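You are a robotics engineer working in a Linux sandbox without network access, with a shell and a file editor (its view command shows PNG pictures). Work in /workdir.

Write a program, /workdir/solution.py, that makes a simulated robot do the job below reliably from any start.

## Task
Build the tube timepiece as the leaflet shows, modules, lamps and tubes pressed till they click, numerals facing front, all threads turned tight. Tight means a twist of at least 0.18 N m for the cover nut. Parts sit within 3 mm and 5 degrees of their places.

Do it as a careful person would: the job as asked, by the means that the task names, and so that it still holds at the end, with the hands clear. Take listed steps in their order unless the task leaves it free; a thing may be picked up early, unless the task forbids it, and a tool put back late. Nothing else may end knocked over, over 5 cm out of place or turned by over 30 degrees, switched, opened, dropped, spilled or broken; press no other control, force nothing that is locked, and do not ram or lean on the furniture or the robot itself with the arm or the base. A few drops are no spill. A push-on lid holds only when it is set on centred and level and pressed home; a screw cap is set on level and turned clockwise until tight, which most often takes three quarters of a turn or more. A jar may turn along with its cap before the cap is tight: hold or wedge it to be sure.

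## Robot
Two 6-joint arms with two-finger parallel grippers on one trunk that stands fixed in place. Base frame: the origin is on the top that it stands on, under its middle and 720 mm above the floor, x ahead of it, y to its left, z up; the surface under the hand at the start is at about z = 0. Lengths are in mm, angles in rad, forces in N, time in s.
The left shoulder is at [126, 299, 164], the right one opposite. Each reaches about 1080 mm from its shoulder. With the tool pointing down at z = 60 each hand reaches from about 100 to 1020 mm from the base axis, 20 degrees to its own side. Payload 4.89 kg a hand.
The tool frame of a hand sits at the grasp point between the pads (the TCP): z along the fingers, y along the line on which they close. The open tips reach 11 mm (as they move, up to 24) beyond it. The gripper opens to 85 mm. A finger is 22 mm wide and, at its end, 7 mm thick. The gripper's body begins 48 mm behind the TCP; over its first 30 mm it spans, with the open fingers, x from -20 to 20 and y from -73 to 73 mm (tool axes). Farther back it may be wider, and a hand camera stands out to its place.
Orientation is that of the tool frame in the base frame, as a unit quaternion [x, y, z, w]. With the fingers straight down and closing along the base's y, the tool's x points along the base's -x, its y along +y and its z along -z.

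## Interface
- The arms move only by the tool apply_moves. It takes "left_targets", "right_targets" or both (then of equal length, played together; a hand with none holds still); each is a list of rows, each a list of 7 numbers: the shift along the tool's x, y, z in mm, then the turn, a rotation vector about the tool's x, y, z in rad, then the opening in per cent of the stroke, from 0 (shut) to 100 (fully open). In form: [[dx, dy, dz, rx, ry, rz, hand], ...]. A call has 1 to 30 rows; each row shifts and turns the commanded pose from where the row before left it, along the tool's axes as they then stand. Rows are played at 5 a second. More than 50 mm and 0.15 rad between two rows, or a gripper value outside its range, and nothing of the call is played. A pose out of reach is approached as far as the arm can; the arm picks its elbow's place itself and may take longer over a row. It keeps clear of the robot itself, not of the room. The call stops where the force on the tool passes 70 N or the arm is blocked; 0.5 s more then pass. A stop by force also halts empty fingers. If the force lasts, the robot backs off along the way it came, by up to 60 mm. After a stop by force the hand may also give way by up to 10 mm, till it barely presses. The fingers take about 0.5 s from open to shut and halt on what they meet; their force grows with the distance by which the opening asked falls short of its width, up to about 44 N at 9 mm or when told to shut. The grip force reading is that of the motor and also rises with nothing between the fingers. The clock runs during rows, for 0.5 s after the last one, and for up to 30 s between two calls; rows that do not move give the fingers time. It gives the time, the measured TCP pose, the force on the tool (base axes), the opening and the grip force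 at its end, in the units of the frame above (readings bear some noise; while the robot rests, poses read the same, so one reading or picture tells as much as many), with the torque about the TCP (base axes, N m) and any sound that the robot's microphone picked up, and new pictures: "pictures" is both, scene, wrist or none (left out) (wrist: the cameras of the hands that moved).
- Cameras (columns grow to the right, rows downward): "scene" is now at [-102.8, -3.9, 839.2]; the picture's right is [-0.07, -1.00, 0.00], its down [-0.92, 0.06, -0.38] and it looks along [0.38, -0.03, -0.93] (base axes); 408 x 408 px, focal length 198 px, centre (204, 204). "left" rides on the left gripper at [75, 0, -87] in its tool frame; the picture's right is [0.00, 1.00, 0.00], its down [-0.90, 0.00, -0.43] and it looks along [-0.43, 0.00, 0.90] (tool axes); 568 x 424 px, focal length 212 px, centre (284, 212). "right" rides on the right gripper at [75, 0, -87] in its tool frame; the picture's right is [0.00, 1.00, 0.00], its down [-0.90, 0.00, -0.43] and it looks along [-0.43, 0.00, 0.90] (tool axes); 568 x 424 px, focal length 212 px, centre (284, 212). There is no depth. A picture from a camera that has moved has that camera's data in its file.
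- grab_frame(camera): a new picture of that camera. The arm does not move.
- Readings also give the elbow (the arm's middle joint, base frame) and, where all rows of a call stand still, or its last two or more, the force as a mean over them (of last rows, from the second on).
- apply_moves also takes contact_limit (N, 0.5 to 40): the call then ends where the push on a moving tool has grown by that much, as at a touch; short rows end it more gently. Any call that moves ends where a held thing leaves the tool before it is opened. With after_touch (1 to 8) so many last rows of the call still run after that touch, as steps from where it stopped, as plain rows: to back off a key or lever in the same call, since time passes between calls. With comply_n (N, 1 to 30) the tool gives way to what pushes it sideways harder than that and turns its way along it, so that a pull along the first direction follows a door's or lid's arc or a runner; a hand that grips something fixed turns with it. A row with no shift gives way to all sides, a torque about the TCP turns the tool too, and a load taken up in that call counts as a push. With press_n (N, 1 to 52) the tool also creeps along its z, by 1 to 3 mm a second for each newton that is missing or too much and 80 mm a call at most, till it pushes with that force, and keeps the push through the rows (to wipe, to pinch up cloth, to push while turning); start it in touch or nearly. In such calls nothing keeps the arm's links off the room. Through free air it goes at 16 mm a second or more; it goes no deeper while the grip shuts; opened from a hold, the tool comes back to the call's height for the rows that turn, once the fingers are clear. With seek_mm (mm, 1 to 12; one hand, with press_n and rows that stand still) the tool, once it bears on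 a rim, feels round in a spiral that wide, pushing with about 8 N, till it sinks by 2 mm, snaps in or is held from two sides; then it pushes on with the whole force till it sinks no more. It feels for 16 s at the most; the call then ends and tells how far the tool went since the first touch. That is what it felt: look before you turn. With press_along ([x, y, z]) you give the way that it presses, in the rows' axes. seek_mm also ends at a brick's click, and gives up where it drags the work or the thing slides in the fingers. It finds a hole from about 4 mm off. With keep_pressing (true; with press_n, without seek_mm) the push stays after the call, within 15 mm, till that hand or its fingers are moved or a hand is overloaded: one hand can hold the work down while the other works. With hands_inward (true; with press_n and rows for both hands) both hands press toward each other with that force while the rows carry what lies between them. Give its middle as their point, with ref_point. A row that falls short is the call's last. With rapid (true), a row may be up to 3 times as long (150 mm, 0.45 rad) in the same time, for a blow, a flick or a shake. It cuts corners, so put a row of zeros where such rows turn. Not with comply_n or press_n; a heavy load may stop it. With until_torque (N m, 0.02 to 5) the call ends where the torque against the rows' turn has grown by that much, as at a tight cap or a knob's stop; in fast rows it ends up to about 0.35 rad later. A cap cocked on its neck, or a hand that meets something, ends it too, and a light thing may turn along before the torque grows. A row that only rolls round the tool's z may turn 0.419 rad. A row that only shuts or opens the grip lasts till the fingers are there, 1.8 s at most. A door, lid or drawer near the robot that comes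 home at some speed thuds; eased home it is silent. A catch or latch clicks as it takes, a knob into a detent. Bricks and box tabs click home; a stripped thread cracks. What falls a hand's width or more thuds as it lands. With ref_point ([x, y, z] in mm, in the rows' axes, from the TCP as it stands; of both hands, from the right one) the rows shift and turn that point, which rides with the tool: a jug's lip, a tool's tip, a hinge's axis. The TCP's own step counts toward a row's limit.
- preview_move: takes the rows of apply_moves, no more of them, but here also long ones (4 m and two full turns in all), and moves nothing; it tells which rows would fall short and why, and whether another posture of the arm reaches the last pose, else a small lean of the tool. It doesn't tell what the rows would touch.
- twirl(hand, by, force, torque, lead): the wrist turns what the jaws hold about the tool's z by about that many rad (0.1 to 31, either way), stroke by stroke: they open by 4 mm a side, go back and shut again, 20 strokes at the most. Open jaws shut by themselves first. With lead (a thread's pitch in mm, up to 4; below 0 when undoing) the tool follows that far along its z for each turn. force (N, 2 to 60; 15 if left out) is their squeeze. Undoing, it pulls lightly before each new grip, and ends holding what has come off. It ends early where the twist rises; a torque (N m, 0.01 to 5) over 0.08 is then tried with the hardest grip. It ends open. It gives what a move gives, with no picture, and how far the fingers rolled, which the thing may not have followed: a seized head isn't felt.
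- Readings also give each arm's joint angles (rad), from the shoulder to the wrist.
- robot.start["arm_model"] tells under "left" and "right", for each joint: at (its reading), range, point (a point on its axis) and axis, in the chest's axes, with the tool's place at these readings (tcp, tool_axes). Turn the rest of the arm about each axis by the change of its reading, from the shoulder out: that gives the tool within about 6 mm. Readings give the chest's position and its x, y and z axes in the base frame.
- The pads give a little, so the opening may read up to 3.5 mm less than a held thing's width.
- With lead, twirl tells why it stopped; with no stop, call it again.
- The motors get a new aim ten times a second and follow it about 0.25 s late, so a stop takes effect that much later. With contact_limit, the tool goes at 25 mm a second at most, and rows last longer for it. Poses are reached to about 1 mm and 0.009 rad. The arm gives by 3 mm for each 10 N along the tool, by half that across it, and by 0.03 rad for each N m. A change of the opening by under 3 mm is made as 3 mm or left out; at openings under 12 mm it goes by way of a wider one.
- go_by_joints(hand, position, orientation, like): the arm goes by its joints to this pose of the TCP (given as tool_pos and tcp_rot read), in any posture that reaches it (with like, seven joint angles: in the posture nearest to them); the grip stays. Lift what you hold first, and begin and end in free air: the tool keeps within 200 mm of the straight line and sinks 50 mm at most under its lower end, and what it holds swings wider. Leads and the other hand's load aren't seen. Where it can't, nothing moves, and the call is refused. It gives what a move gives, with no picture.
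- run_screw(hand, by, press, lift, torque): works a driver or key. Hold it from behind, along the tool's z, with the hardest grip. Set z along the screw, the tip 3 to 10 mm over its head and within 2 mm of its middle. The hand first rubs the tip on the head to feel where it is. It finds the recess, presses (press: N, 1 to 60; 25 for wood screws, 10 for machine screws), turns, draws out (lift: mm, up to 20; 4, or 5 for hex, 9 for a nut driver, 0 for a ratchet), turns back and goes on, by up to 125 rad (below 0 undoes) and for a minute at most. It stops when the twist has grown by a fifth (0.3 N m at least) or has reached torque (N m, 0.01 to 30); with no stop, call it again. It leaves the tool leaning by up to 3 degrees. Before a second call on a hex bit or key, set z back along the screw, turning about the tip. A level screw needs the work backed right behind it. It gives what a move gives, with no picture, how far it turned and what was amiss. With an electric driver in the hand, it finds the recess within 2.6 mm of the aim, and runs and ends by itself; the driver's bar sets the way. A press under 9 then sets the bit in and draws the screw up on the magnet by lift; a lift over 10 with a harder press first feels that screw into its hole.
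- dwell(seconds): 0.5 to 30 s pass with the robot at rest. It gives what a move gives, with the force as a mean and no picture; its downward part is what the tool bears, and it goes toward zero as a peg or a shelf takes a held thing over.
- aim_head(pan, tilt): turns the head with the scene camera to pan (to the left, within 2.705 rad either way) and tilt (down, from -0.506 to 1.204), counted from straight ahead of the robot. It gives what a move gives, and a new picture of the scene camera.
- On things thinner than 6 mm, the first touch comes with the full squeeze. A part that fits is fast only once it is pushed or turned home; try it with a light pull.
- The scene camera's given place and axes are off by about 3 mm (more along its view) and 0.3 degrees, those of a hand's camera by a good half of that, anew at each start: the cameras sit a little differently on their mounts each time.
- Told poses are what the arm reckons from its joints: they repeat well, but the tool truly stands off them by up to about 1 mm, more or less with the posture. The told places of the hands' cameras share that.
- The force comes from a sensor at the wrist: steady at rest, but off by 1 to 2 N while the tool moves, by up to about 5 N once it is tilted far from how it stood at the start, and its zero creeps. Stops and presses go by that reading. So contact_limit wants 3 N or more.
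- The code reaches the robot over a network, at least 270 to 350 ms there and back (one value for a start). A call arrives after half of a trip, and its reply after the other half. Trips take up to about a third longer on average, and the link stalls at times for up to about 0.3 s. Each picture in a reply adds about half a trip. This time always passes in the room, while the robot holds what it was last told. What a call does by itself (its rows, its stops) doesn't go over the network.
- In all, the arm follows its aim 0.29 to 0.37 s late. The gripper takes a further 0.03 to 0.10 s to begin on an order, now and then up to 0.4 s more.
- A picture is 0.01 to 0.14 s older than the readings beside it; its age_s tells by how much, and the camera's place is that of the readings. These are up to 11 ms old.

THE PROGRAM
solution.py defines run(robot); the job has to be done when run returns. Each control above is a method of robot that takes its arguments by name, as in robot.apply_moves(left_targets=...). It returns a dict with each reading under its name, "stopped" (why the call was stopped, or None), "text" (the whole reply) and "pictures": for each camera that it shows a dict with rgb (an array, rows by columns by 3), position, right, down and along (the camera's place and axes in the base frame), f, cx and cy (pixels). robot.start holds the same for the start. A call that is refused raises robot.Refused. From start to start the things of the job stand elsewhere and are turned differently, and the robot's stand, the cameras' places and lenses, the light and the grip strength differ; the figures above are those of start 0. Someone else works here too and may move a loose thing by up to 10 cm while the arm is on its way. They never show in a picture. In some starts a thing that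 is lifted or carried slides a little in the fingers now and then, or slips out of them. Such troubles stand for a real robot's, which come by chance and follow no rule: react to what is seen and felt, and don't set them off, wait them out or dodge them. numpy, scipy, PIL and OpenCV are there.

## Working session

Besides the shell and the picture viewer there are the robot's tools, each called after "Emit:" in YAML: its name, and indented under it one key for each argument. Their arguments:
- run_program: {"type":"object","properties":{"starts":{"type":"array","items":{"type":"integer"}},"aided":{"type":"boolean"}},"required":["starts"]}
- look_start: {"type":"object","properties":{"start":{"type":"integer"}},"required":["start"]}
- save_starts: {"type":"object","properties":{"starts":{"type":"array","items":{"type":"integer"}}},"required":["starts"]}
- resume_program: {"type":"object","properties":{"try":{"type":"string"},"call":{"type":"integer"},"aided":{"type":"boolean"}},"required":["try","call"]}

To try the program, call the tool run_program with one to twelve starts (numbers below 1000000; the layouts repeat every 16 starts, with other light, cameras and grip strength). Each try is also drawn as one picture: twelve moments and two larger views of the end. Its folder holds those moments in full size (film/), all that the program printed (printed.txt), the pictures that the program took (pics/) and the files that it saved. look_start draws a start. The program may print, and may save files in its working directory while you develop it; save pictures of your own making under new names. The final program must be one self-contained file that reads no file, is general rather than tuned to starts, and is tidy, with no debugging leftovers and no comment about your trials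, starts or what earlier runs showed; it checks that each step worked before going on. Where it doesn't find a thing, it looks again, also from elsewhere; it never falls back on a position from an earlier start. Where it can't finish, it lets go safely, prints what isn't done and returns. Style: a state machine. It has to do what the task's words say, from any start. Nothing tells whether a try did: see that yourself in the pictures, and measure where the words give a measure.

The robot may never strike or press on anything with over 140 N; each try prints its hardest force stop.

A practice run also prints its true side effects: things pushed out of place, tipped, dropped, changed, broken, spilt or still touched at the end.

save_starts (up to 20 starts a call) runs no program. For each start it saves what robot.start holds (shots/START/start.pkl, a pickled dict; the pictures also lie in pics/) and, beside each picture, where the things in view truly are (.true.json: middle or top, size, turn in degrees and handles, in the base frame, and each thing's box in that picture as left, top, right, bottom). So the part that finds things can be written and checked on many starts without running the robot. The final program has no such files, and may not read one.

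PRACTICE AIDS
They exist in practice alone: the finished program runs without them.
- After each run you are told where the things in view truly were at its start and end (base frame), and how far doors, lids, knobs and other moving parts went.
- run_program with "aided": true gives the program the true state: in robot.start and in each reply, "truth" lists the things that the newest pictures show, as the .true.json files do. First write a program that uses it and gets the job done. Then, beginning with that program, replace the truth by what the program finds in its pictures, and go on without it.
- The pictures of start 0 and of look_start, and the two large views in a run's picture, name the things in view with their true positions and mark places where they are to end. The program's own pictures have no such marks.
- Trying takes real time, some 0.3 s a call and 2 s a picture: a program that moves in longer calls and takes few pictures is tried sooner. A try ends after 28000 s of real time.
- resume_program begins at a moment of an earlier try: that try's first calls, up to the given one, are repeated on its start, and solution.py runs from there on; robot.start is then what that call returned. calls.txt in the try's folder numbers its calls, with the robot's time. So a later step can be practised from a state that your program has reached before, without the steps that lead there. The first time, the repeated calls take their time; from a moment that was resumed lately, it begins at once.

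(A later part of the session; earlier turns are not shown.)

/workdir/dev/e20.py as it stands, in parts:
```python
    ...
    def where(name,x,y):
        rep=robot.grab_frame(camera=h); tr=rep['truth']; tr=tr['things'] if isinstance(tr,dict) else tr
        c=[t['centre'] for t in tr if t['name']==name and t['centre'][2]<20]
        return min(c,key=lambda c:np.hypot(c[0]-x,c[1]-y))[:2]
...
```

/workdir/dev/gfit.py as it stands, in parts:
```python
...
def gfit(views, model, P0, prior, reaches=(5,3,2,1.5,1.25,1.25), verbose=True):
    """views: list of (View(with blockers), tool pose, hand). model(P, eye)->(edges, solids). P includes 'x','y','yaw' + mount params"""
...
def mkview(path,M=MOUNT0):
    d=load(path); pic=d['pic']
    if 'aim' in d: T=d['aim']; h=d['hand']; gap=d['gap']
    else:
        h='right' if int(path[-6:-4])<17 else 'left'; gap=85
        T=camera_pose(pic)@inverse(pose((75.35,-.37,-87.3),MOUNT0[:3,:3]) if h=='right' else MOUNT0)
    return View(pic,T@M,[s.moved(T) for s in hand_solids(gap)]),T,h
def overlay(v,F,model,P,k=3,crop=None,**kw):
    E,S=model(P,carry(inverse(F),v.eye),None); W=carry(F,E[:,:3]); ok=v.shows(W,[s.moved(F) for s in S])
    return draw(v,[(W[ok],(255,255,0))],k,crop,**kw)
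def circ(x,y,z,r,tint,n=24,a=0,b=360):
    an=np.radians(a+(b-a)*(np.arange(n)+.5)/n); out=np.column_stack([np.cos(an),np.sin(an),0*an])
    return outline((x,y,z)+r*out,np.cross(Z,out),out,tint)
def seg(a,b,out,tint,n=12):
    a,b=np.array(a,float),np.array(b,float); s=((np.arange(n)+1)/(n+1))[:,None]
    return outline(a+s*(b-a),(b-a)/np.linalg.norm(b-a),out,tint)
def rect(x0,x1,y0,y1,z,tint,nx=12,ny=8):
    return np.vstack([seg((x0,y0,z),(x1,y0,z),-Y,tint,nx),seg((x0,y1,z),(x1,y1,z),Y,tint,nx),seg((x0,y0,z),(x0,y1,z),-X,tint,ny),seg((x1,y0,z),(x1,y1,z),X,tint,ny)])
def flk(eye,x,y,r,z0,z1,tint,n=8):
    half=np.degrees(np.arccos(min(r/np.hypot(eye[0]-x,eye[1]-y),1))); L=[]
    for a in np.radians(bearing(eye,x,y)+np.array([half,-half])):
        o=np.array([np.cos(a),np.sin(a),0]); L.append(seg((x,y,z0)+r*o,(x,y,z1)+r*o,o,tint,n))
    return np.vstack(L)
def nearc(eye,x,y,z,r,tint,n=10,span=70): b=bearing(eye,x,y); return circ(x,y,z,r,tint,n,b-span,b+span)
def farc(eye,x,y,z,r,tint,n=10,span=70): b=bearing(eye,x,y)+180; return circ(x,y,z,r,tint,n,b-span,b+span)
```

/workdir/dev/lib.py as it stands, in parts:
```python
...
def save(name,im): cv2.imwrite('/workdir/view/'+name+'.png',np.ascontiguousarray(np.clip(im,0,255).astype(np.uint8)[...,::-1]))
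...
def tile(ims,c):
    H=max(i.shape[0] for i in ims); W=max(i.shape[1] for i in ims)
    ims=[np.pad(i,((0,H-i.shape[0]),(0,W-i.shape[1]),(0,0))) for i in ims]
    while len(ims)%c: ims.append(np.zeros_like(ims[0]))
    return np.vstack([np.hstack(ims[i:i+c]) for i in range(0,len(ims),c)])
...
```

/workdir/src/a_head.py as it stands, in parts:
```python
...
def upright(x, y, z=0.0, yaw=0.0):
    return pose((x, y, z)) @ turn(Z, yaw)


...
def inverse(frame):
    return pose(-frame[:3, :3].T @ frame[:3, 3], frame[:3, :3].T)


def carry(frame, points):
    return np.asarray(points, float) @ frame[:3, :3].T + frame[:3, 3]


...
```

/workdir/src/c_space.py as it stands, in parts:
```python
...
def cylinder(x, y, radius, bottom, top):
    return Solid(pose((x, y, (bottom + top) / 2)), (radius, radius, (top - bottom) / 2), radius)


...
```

View /workdir/view/a.png

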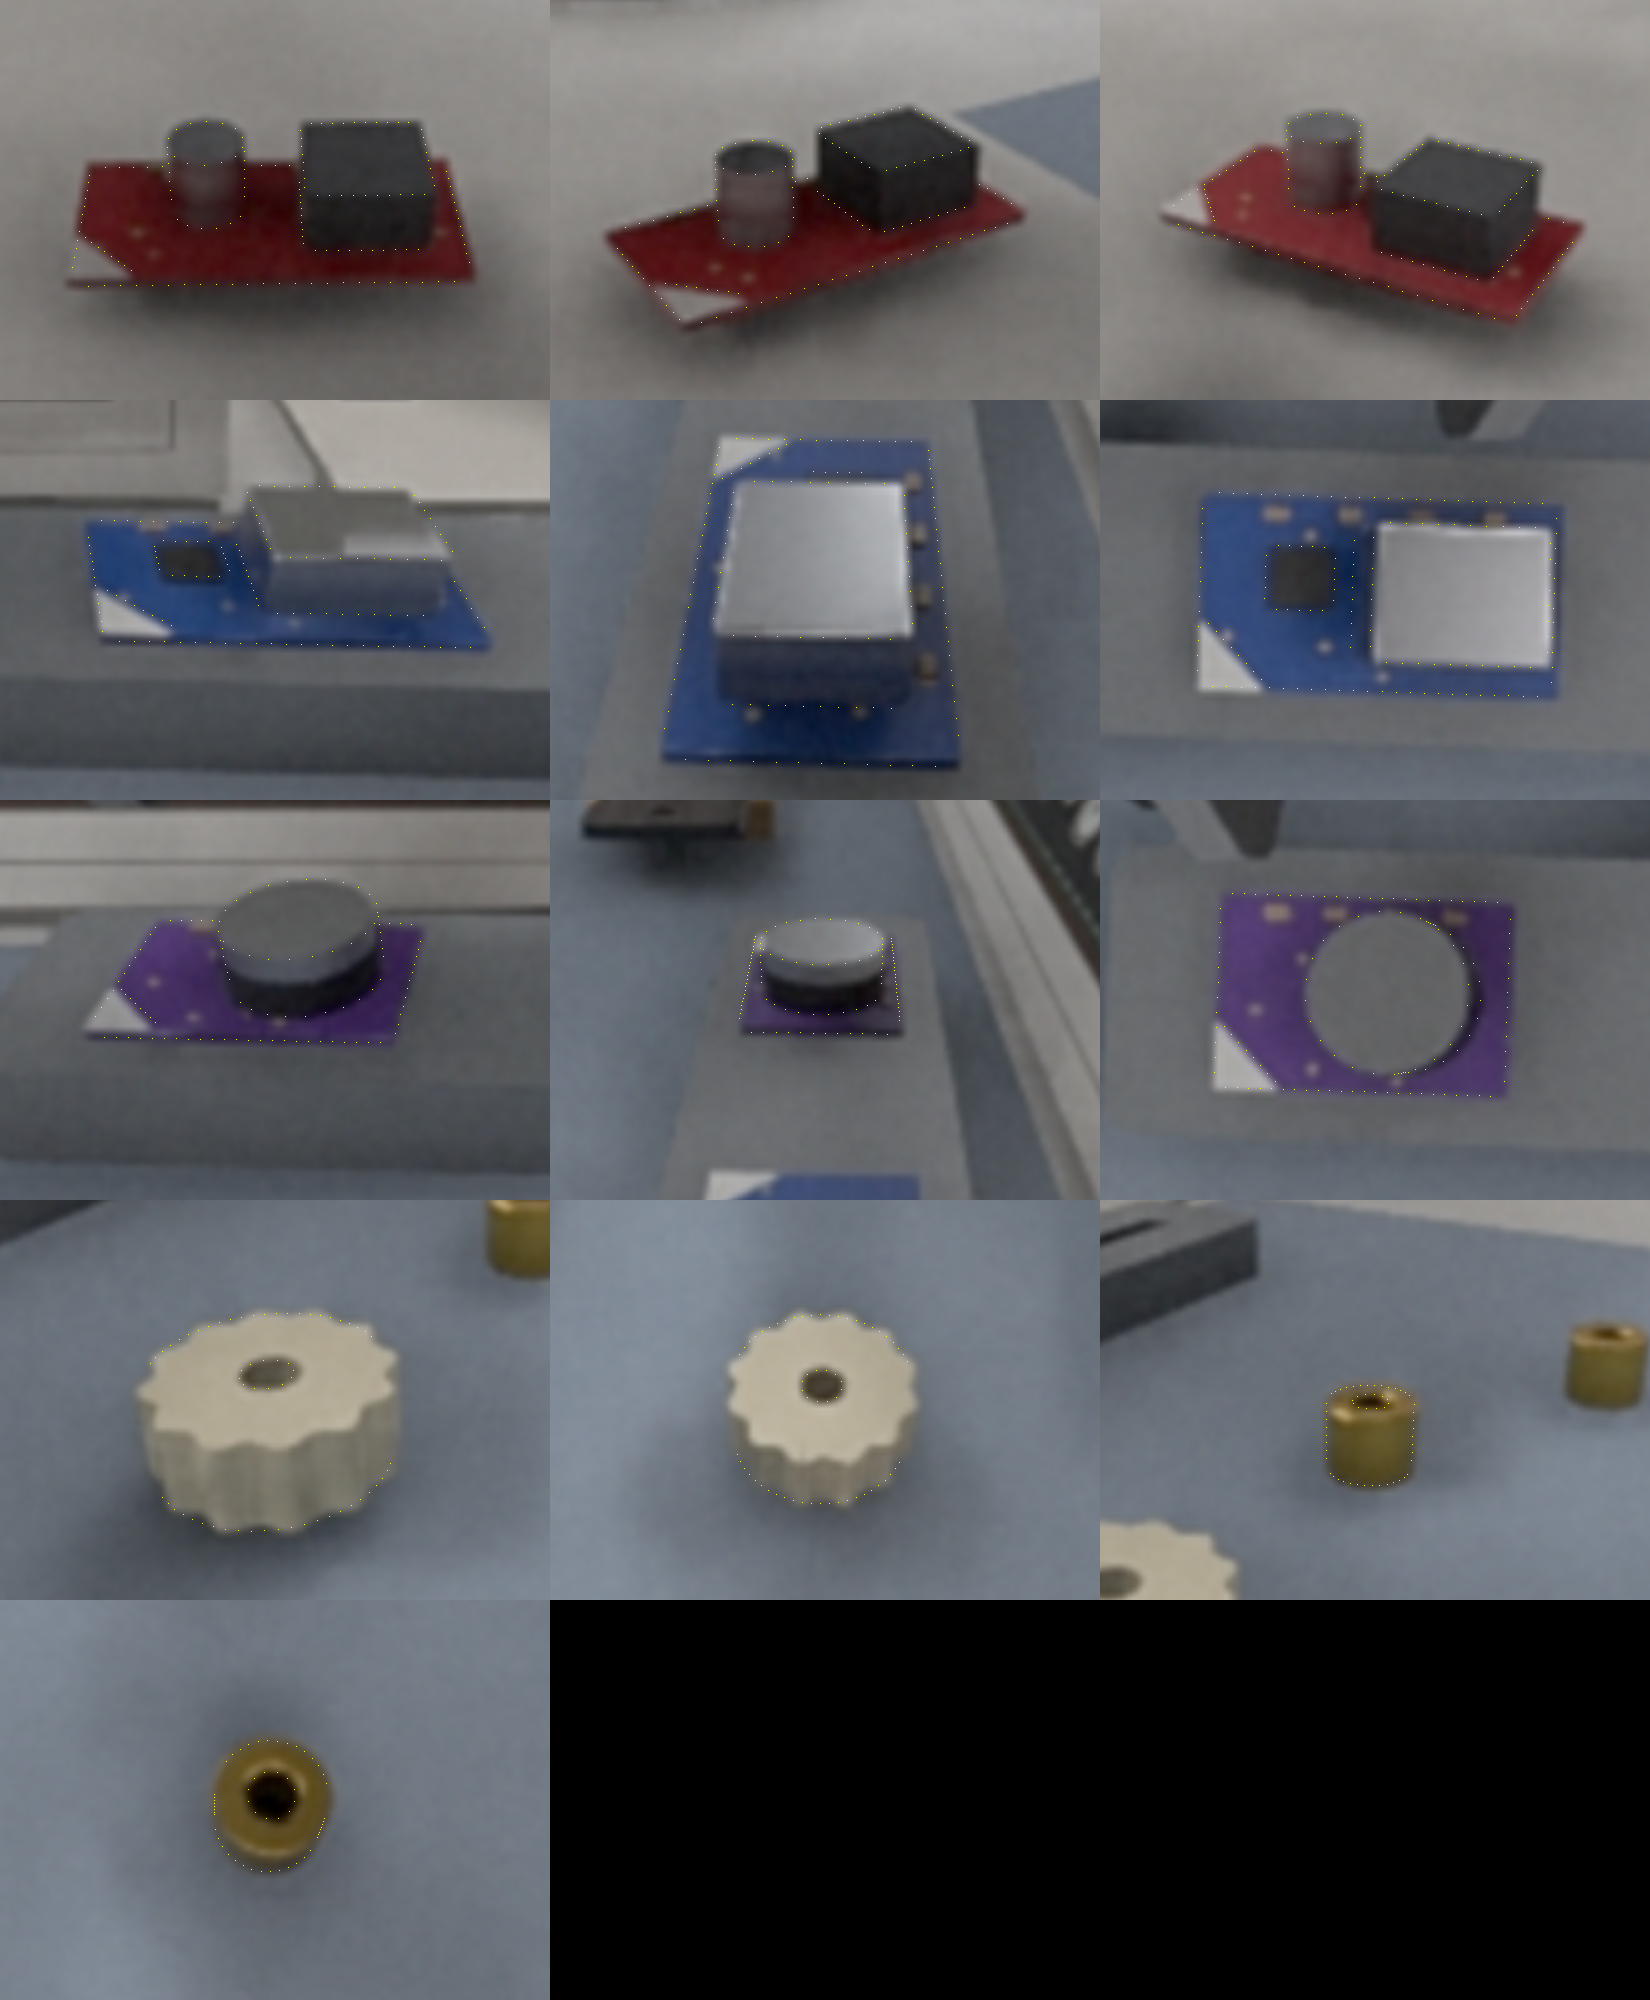

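```bash
cd /workdir && python3 - <<'E'
s=open('src/e_see.py').read()
old=s[s.index("    def contrast(self"):s.index("    def match(self")]
new='''    def contrast(self, pixels, normals, tints):
        """How strongly the picture steps across each row of edge samples, in the way that its tint asks."""
        inner, outer = self.sample(pixels - 0.6 * normals), self.sample(pixels + 0.6 * normals)
        step = (inner - outer) / ((inner + outer).mean((-1, -2), keepdims=True) / 2 + 25)
        return np.where(np.any(tints != 0, axis=-1), (step * tints).sum(-1), np.sqrt((step ** 2).mean(-1)))

'''
s=s.replace(old,new)
open('src/e_see.py','w').write(s)
E
cd dev; python3 g3.py | sed 's/rmx.*//; s/([0-9.]*)//g'; python3 g1.py | sed 's/([0-9.]*)//g'
sed -i "s/picture\['rgb'\].astype(np.float32), (0, 0), 0.55)/(picture['rgb'].astype(np.float32)\/128)**1.6*128, (0, 0), 0.55)/" ../src/e_see.py;  python3 g3.py | sed 's/rmx.*//; s/([0-9.]*)//g'; python3 g1.py | sed 's/([0-9.]*)//g'; sed -i "s/(picture\['rgb'\].astype(np.float32)\/128)\*\*1.6\*128/picture['rgb'].astype(np.float32)/" ../src/e_see.py; grep -n Gauss ../src/e_see.py
```

```text
sup
med |r| 0.2124975842682815 inl 0.8752783964365256
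x=257.12  y=-477.29  yaw=90.39  L=24.60  W=11.35  pz=8.31  c=7.84  x0=4.12  x1=19.76  y0=-7.27  y1=8.40  h=17.08  cx=-8.03  cy=2.10  cr=4.83  ch=18.45  
con
med |r| 0.2500380386877227 inl 0.7716346153846154
x=405.30  y=-255.82  yaw=-92.24  L=21.66  W=11.91  pz=15.31  c=8.14  x0=-2.90  x1=17.11  y0=-7.93  y1=7.90  h=23.17  a0=-14.11  a1=-5.64  b0=-2.25  b1=5.55  
tim
med |r| 0.29607278809093074 inl 0.75
x=408.01  y=-178.15  yaw=-92.31  L=17.60  W=11.90  pz=15.50  c=7.95  cx=5.16  cy=0.03  cr=9.27  ch=23.66  
nut
med |r| 0.3766479955404938 inl 0.6666666666666666
x=310.37  y=-214.86  yaw=-0.00  r=12.63  h=14.29  h0=4.26  hr=3.08  
spa
med |r| 0.1931508861164391 inl 0.7678571428571429
x=312.16  y=-277.79  yaw=-0.00  r=6.73  h=10.82  h0=-0.06  hr=3.06  
med |r| 0.19226655839094567 inl 0.8990349599417334
x=188.90  y=87.24  yaw=-124.09  bz=27.58  bl=131.17  bw=40.15  t88=88.11  t62=62.07  t13=13.02  v=-19.10  sz=36.83  sr=11.05  hr=3.87  lu=37.57  lz=36.19  lr=7.05  lh=2.50  su=119.98  str=2.91  ru=-75.06  cu=0.01  pu=70.10  rl=27.29  cl=24.44  pl=20.22  pv=23.84  pw=14.30  pz=27.81  rmx=0.15  rmy=-1.75  rmz=2.87  rma=0.05  rmb=-0.14  rmc=0.19  rf=-0.18
sup
med |r| 0.19729167770710823 inl 0.8195991091314031
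x=256.11  y=-477.31  yaw=90.58  L=25.28  W=11.75  pz=8.36  c=6.80  x0=4.21  x1=19.83  y0=-8.59  y1=7.09  h=17.27  cx=-7.93  cy=1.01  cr=4.89  ch=18.54  
con
med |r| 0.29442535132253556 inl 0.6802884615384616
x=405.33  y=-255.65  yaw=-92.11  L=21.42  W=12.00  pz=15.56  c=7.43  x0=-2.56  x1=17.40  y0=-7.91  y1=7.79  h=23.26  a0=-13.95  a1=-5.49  b0=-2.28  b1=5.58  
tim
med |r| 0.4103519603583379 inl 0.656891495601173
x=408.13  y=-178.36  yaw=-92.06  L=17.82  W=12.01  pz=15.82  c=7.22  cx=5.17  cy=-0.34  cr=9.34  ch=23.82  
nut
med |r| 0.37708521544700924 inl 0.7166666666666667
x=310.37  y=-214.85  yaw=-0.00  r=12.58  h=14.31  h0=4.20  hr=3.17  
spa
med |r| 0.17913778828119586 inl 0.8392857142857143
x=312.14  y=-277.75  yaw=-0.00  r=7.00  h=10.78  h0=-0.39  hr=3.14  
med |r| 0.19633470891890803 inl 0.9035015916325603
x=188.91  y=87.23  yaw=-124.07  bz=27.67  bl=131.15  bw=40.16  t88=88.08  t62=62.06  t13=13.03  v=-19.11  sz=36.75  sr=11.02  hr=3.99  lu=37.56  lz=36.20  lr=6.99  lh=2.64  su=119.90  str=2.85  ru=-74.99  cu=-0.00  pu=70.10  rl=27.17  cl=24.32  pl=20.14  pv=23.84  pw=14.25  pz=27.82  rmx=0.09  rmy=-1.68  rmz=2.91  rma=0.07  rmb=-0.12  rmc=0.17  rf=-0.19
80:        self.image = cv2.GaussianBlur(picture['rgb'].astype(np.float32), (0, 0), 0.55)
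```

```bash
cd /workdir && python3 dev/show.py a runs/024_start0/tube{0,1,2,3,4,5,6}.pkl runs/024_start0/{lamp_h0,tube_h0}.pkl -c 3 -r -s 2 -g 0.7 --crop 124,90,444,350; python3 dev/show.py b runs/024_start0/{lamp_h1,lamp_h2,lamp_h3,tube_h1,tube_h2,tube_h3}.pkl -c 3 -r -s 3 -g 0.7 --crop 184,130,384,350
```

```text
(no output)
```

View /workdir/view/a.png

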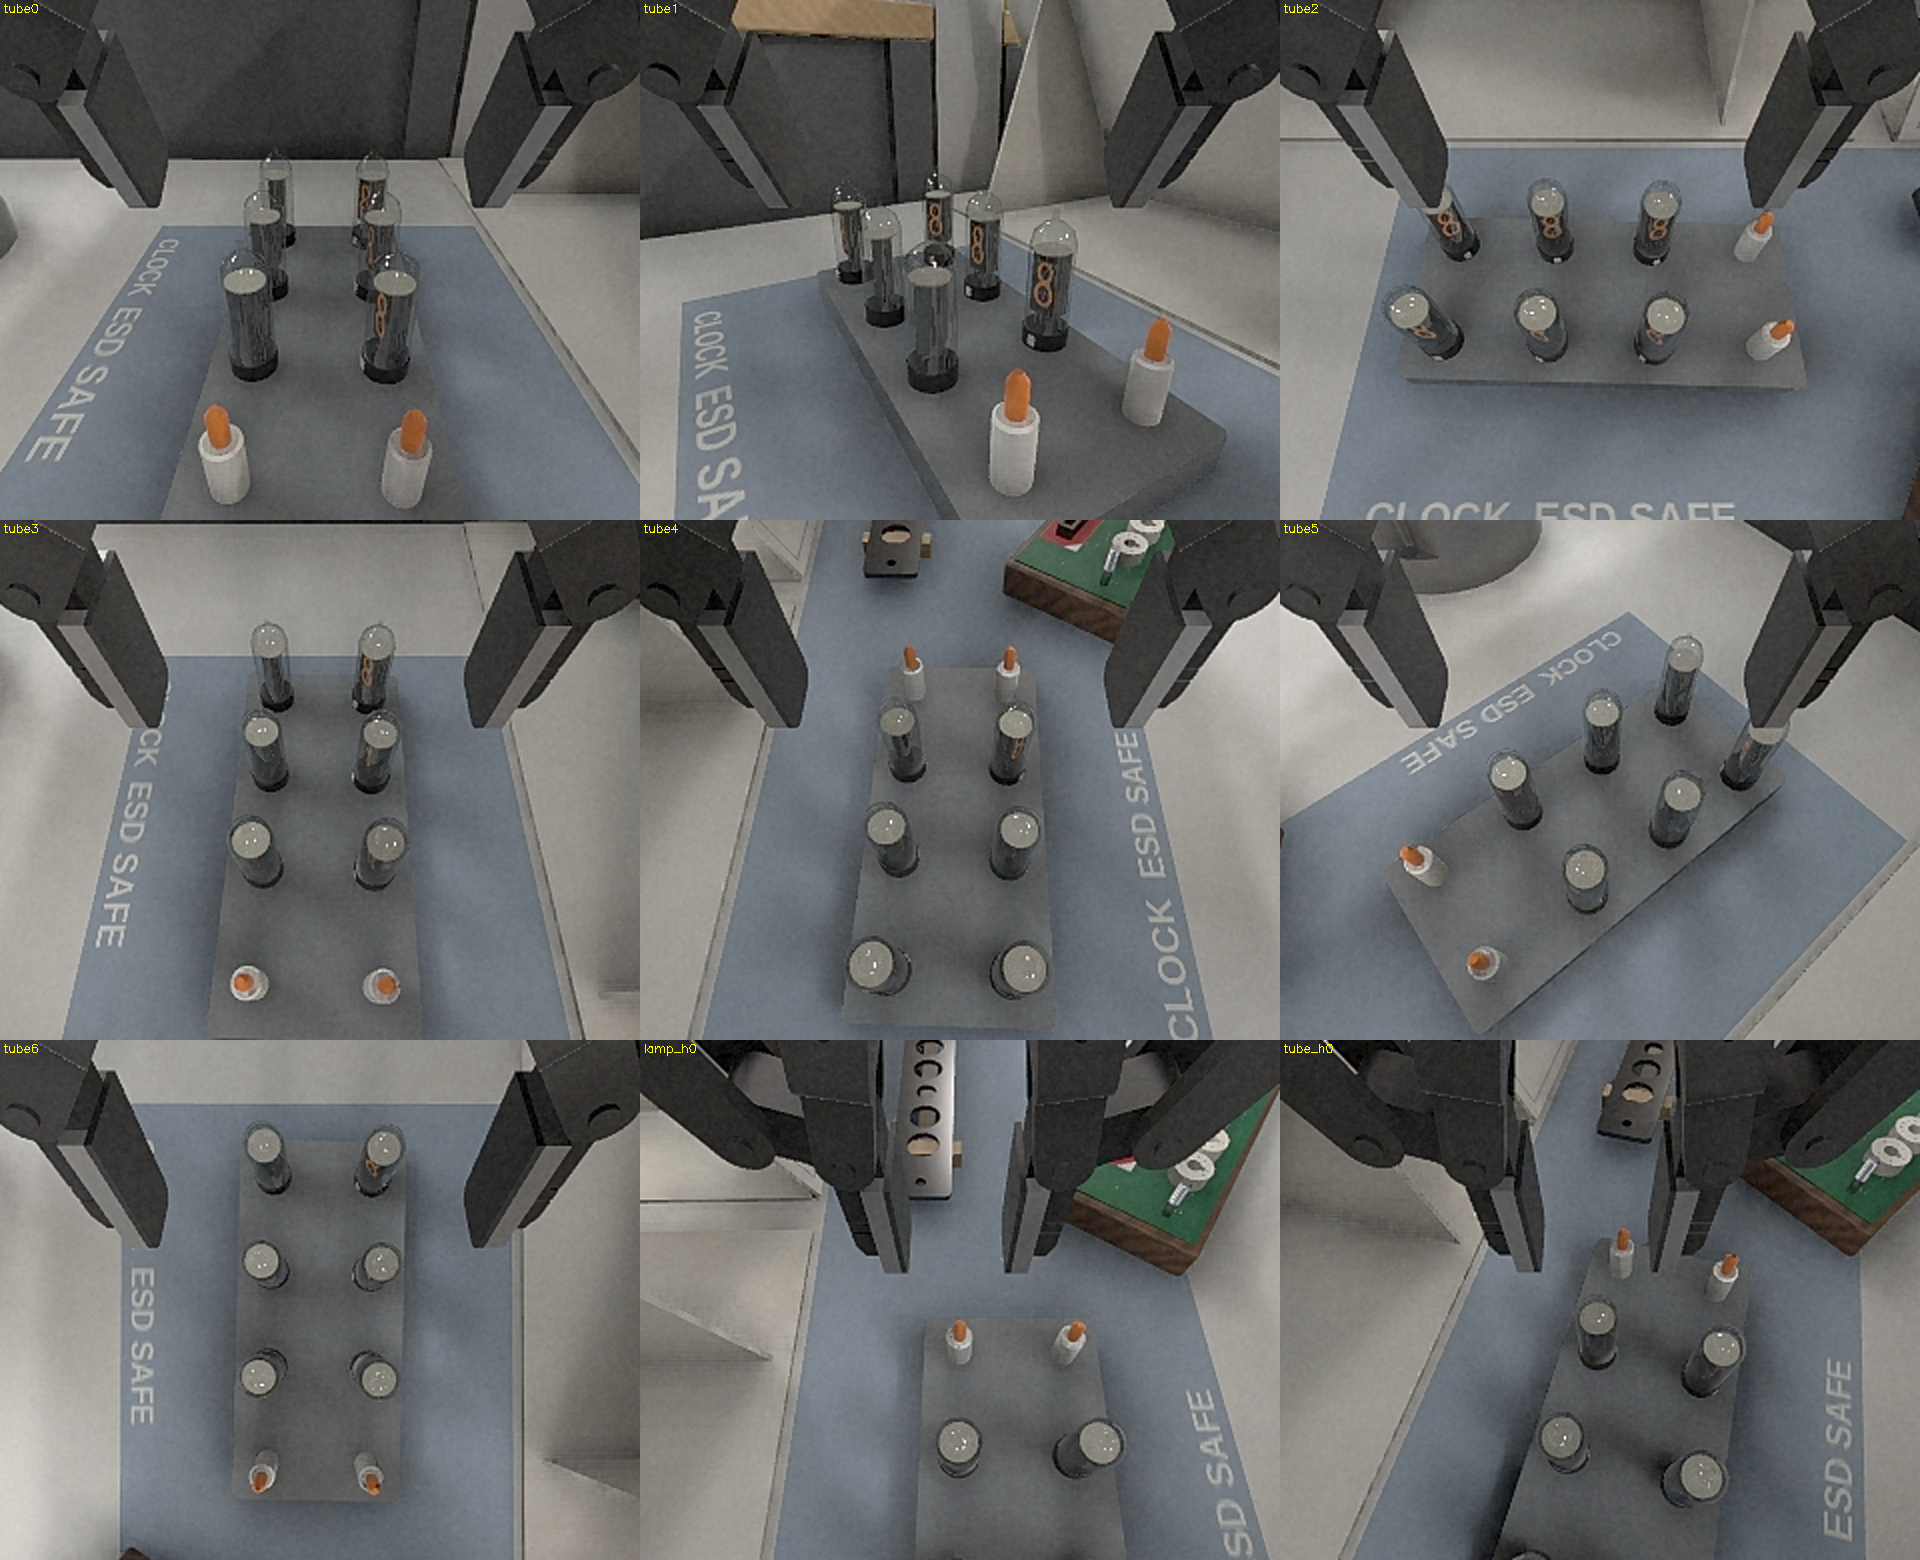

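View /workdir/view/b.png

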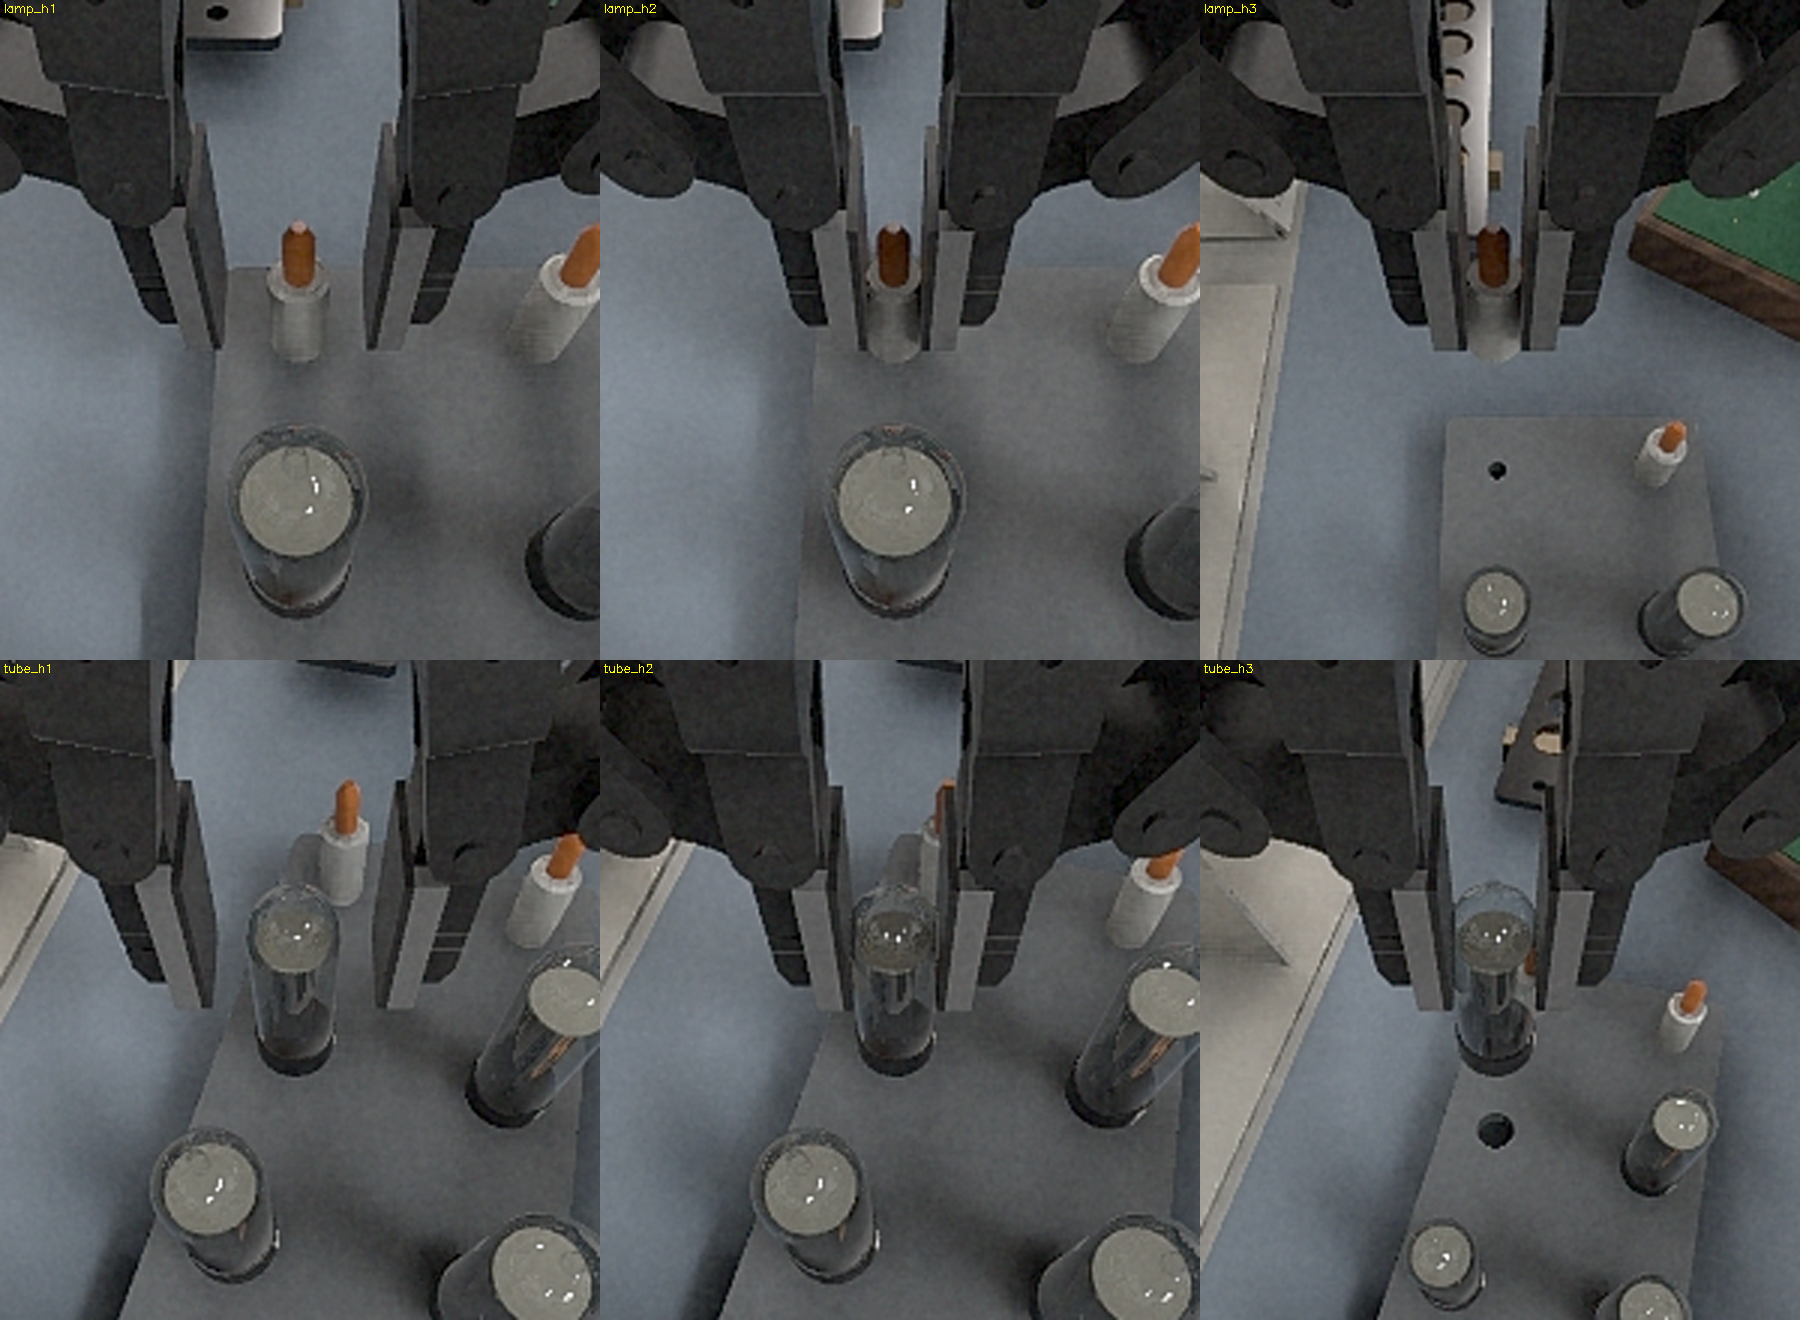

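```bash
cd /workdir/dev && cat > g4.py <<'E'
from gfit import *
OR=np.array([1,-.2,-.8])
TB=[(307,423),(359,422),(306,373),(358,372),(305,323),(357,322)]; LP=[(304,273),(356,272)]
def model(P,eye,_):
    E=[];S=[]
    for i in range(6):
        x,y=P['tx%d'%i],P['ty%d'%i]
        E+=[circ(x,y,P['dz'],P['dr'],LIGHTER,24),nearc(eye,x,y,P['b0'],P['br'],DARKER,14,85),nearc(eye,x,y,P['b1'],P['br'],LIGHTER,10,60)]
        S+=[cylinder(x,y,6.5,15,57)]
    for i in range(2):
        x,y=P['lx%d'%i],P['ly%d'%i]
        E+=[nearc(eye,x,y,P['l0'],P['lr'],LIGHTER,10,80),flk(eye,x,y,P['lr'],14,33,LIGHTER),farc(eye,x,y,P['l1'],P['lr'],LIGHTER,10,80),flk(eye,x,y,P['or'],36,45,OR,6),nearc(eye,x,y,P['o0'],P['or'],OR,6)]
        S+=[cylinder(x,y,2.7,34,48),cylinder(x,y,5.6,14,33)]
    H=upright(P['hx'],P['hy'],0,P['ha']); e=carry(inverse(H),eye); L,W,z=P['L'],P['W'],P['hz']
    R=np.vstack([seg((-L,-W,0 if e[1]<-44 else z),(L,-W,0 if e[1]<-44 else z),-Y,ANY,30),seg((-L,W,0 if e[1]>44 else z),(L,W,0 if e[1]>44 else z),Y,ANY,30),seg((-L,-W,0 if e[0]<-95 else z),(-L,W,0 if e[0]<-95 else z),-X,ANY,16),seg((L,-W,0 if e[0]>95 else z),(L,W,0 if e[0]>95 else z),X,ANY,16)])
    R[:,:3]=carry(H,R[:,:3]); R[:,3:6]=R[:,3:6]@H[:3,:3].T; R[:,6:9]=R[:,6:9]@H[:3,:3].T
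    return np.vstack(E+[R]),S
P0=dict(x=0,y=0,yaw=0,dz=57,dr=7.3,b0=14,b1=20,br=9.3,l0=14,l1=35,lr=6,o0=35,hx=331,hy=348,ha=-91,L=95,W=44,hz=14); P0['or']=3
for i,(x,y) in enumerate(TB): P0['tx%d'%i]=x; P0['ty%d'%i]=y
for i,(x,y) in enumerate(LP): P0['lx%d'%i]=x; P0['ly%d'%i]=y
P0.update(lmx=.5,lmy=-1.45,lmz=1.26,lma=-.23,lmb=-.3,lmc=.2,lf=0)
V=[mkview('/workdir/runs/024_start0/%s.pkl'%n) for n in ['tube%d'%k for k in range(7)]+['lamp_h0','lamp_h1']]
P,F=gfit(V,model,P0,dict(x=.001,y=.001,yaw=.001,lmx=.5,lmy=.1,lmz=.15,lma=.05,lmb=.3,lmc=.5,lf=.1),reaches=(3,3,2,2,1.5,1.25))
save('a',tile([overlay(V[i][0],F,model,P,4,(160,120,420,340)) for i in (1,2,3,8)],2))
LM={k:P[k] for k in ('lmx','lmy','lmz','lma','lmb','lmc','lf')}
def cov(P,eye,_):
    z=P['cz']; E=[rect(-P['L'],P['L'],-P['W'],P['W'],z,DARKER,60,10)]
    for u,r in ((88,'r'),(62,'r'),(13,'r'),(37.5,'rl'),(120,'rs')):
        for s in (1,-1): E.append(nearc(eye,s*u,0,z,P[r],LIGHTER,12,85)); E.append(farc(eye,s*u,0,z-4,P[r],LIGHTER,12,60))
    return np.vstack(E),[]
V=[mkview('/workdir/runs/028_start0/%s.pkl'%n) for n in ('cova',)]
P,F=gfit(V,cov,dict(x=374,y=40,yaw=-92,cz=16,L=131,W=19,r=11,rl=7.5,rs=3.7,**LM),dict(cz=.01,**{k:.01 for k in LM}))
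save('b',overlay(V[0][0],F,cov,P,4,(220,20,350,300),g=.5))
E
python3 g4.py | sed 's/([0-9.]*)//g'
```

```text
med |r| 0.23141108963975082 inl 0.8342097979518406
x=-0.00  y=0.00  yaw=0.00  dz=54.79  dr=7.25  b0=13.67  b1=22.08  br=9.24  l0=13.98  l1=35.60  lr=6.02  o0=36.72  hx=331.06  hy=347.59  ha=-91.37  L=95.08  W=43.94  hz=13.45  or=2.85  tx0=306.96  ty0=423.24  tx1=358.92  ty1=421.92  tx2=305.71  ty2=373.18  tx3=357.69  ty3=371.91  tx4=304.60  ty4=323.29  tx5=356.48  ty5=322.04  lx0=303.35  ly0=273.22  lx1=355.26  ly1=271.98  lmx=-0.61  lmy=-1.25  lmz=1.50  lma=-0.10  lmb=-0.13  lmc=-0.01  lf=0.00
med |r| 0.20997741227024022 inl 0.7921052631578948
x=374.53  y=41.29  yaw=-91.58  cz=16.00  L=130.94  W=18.88  r=10.89  rl=6.56  rs=3.53  lmx=-0.61  lmy=-1.25  lmz=1.50  lma=-0.11  lmb=-0.13  lmc=-0.01  lf=0.00
```

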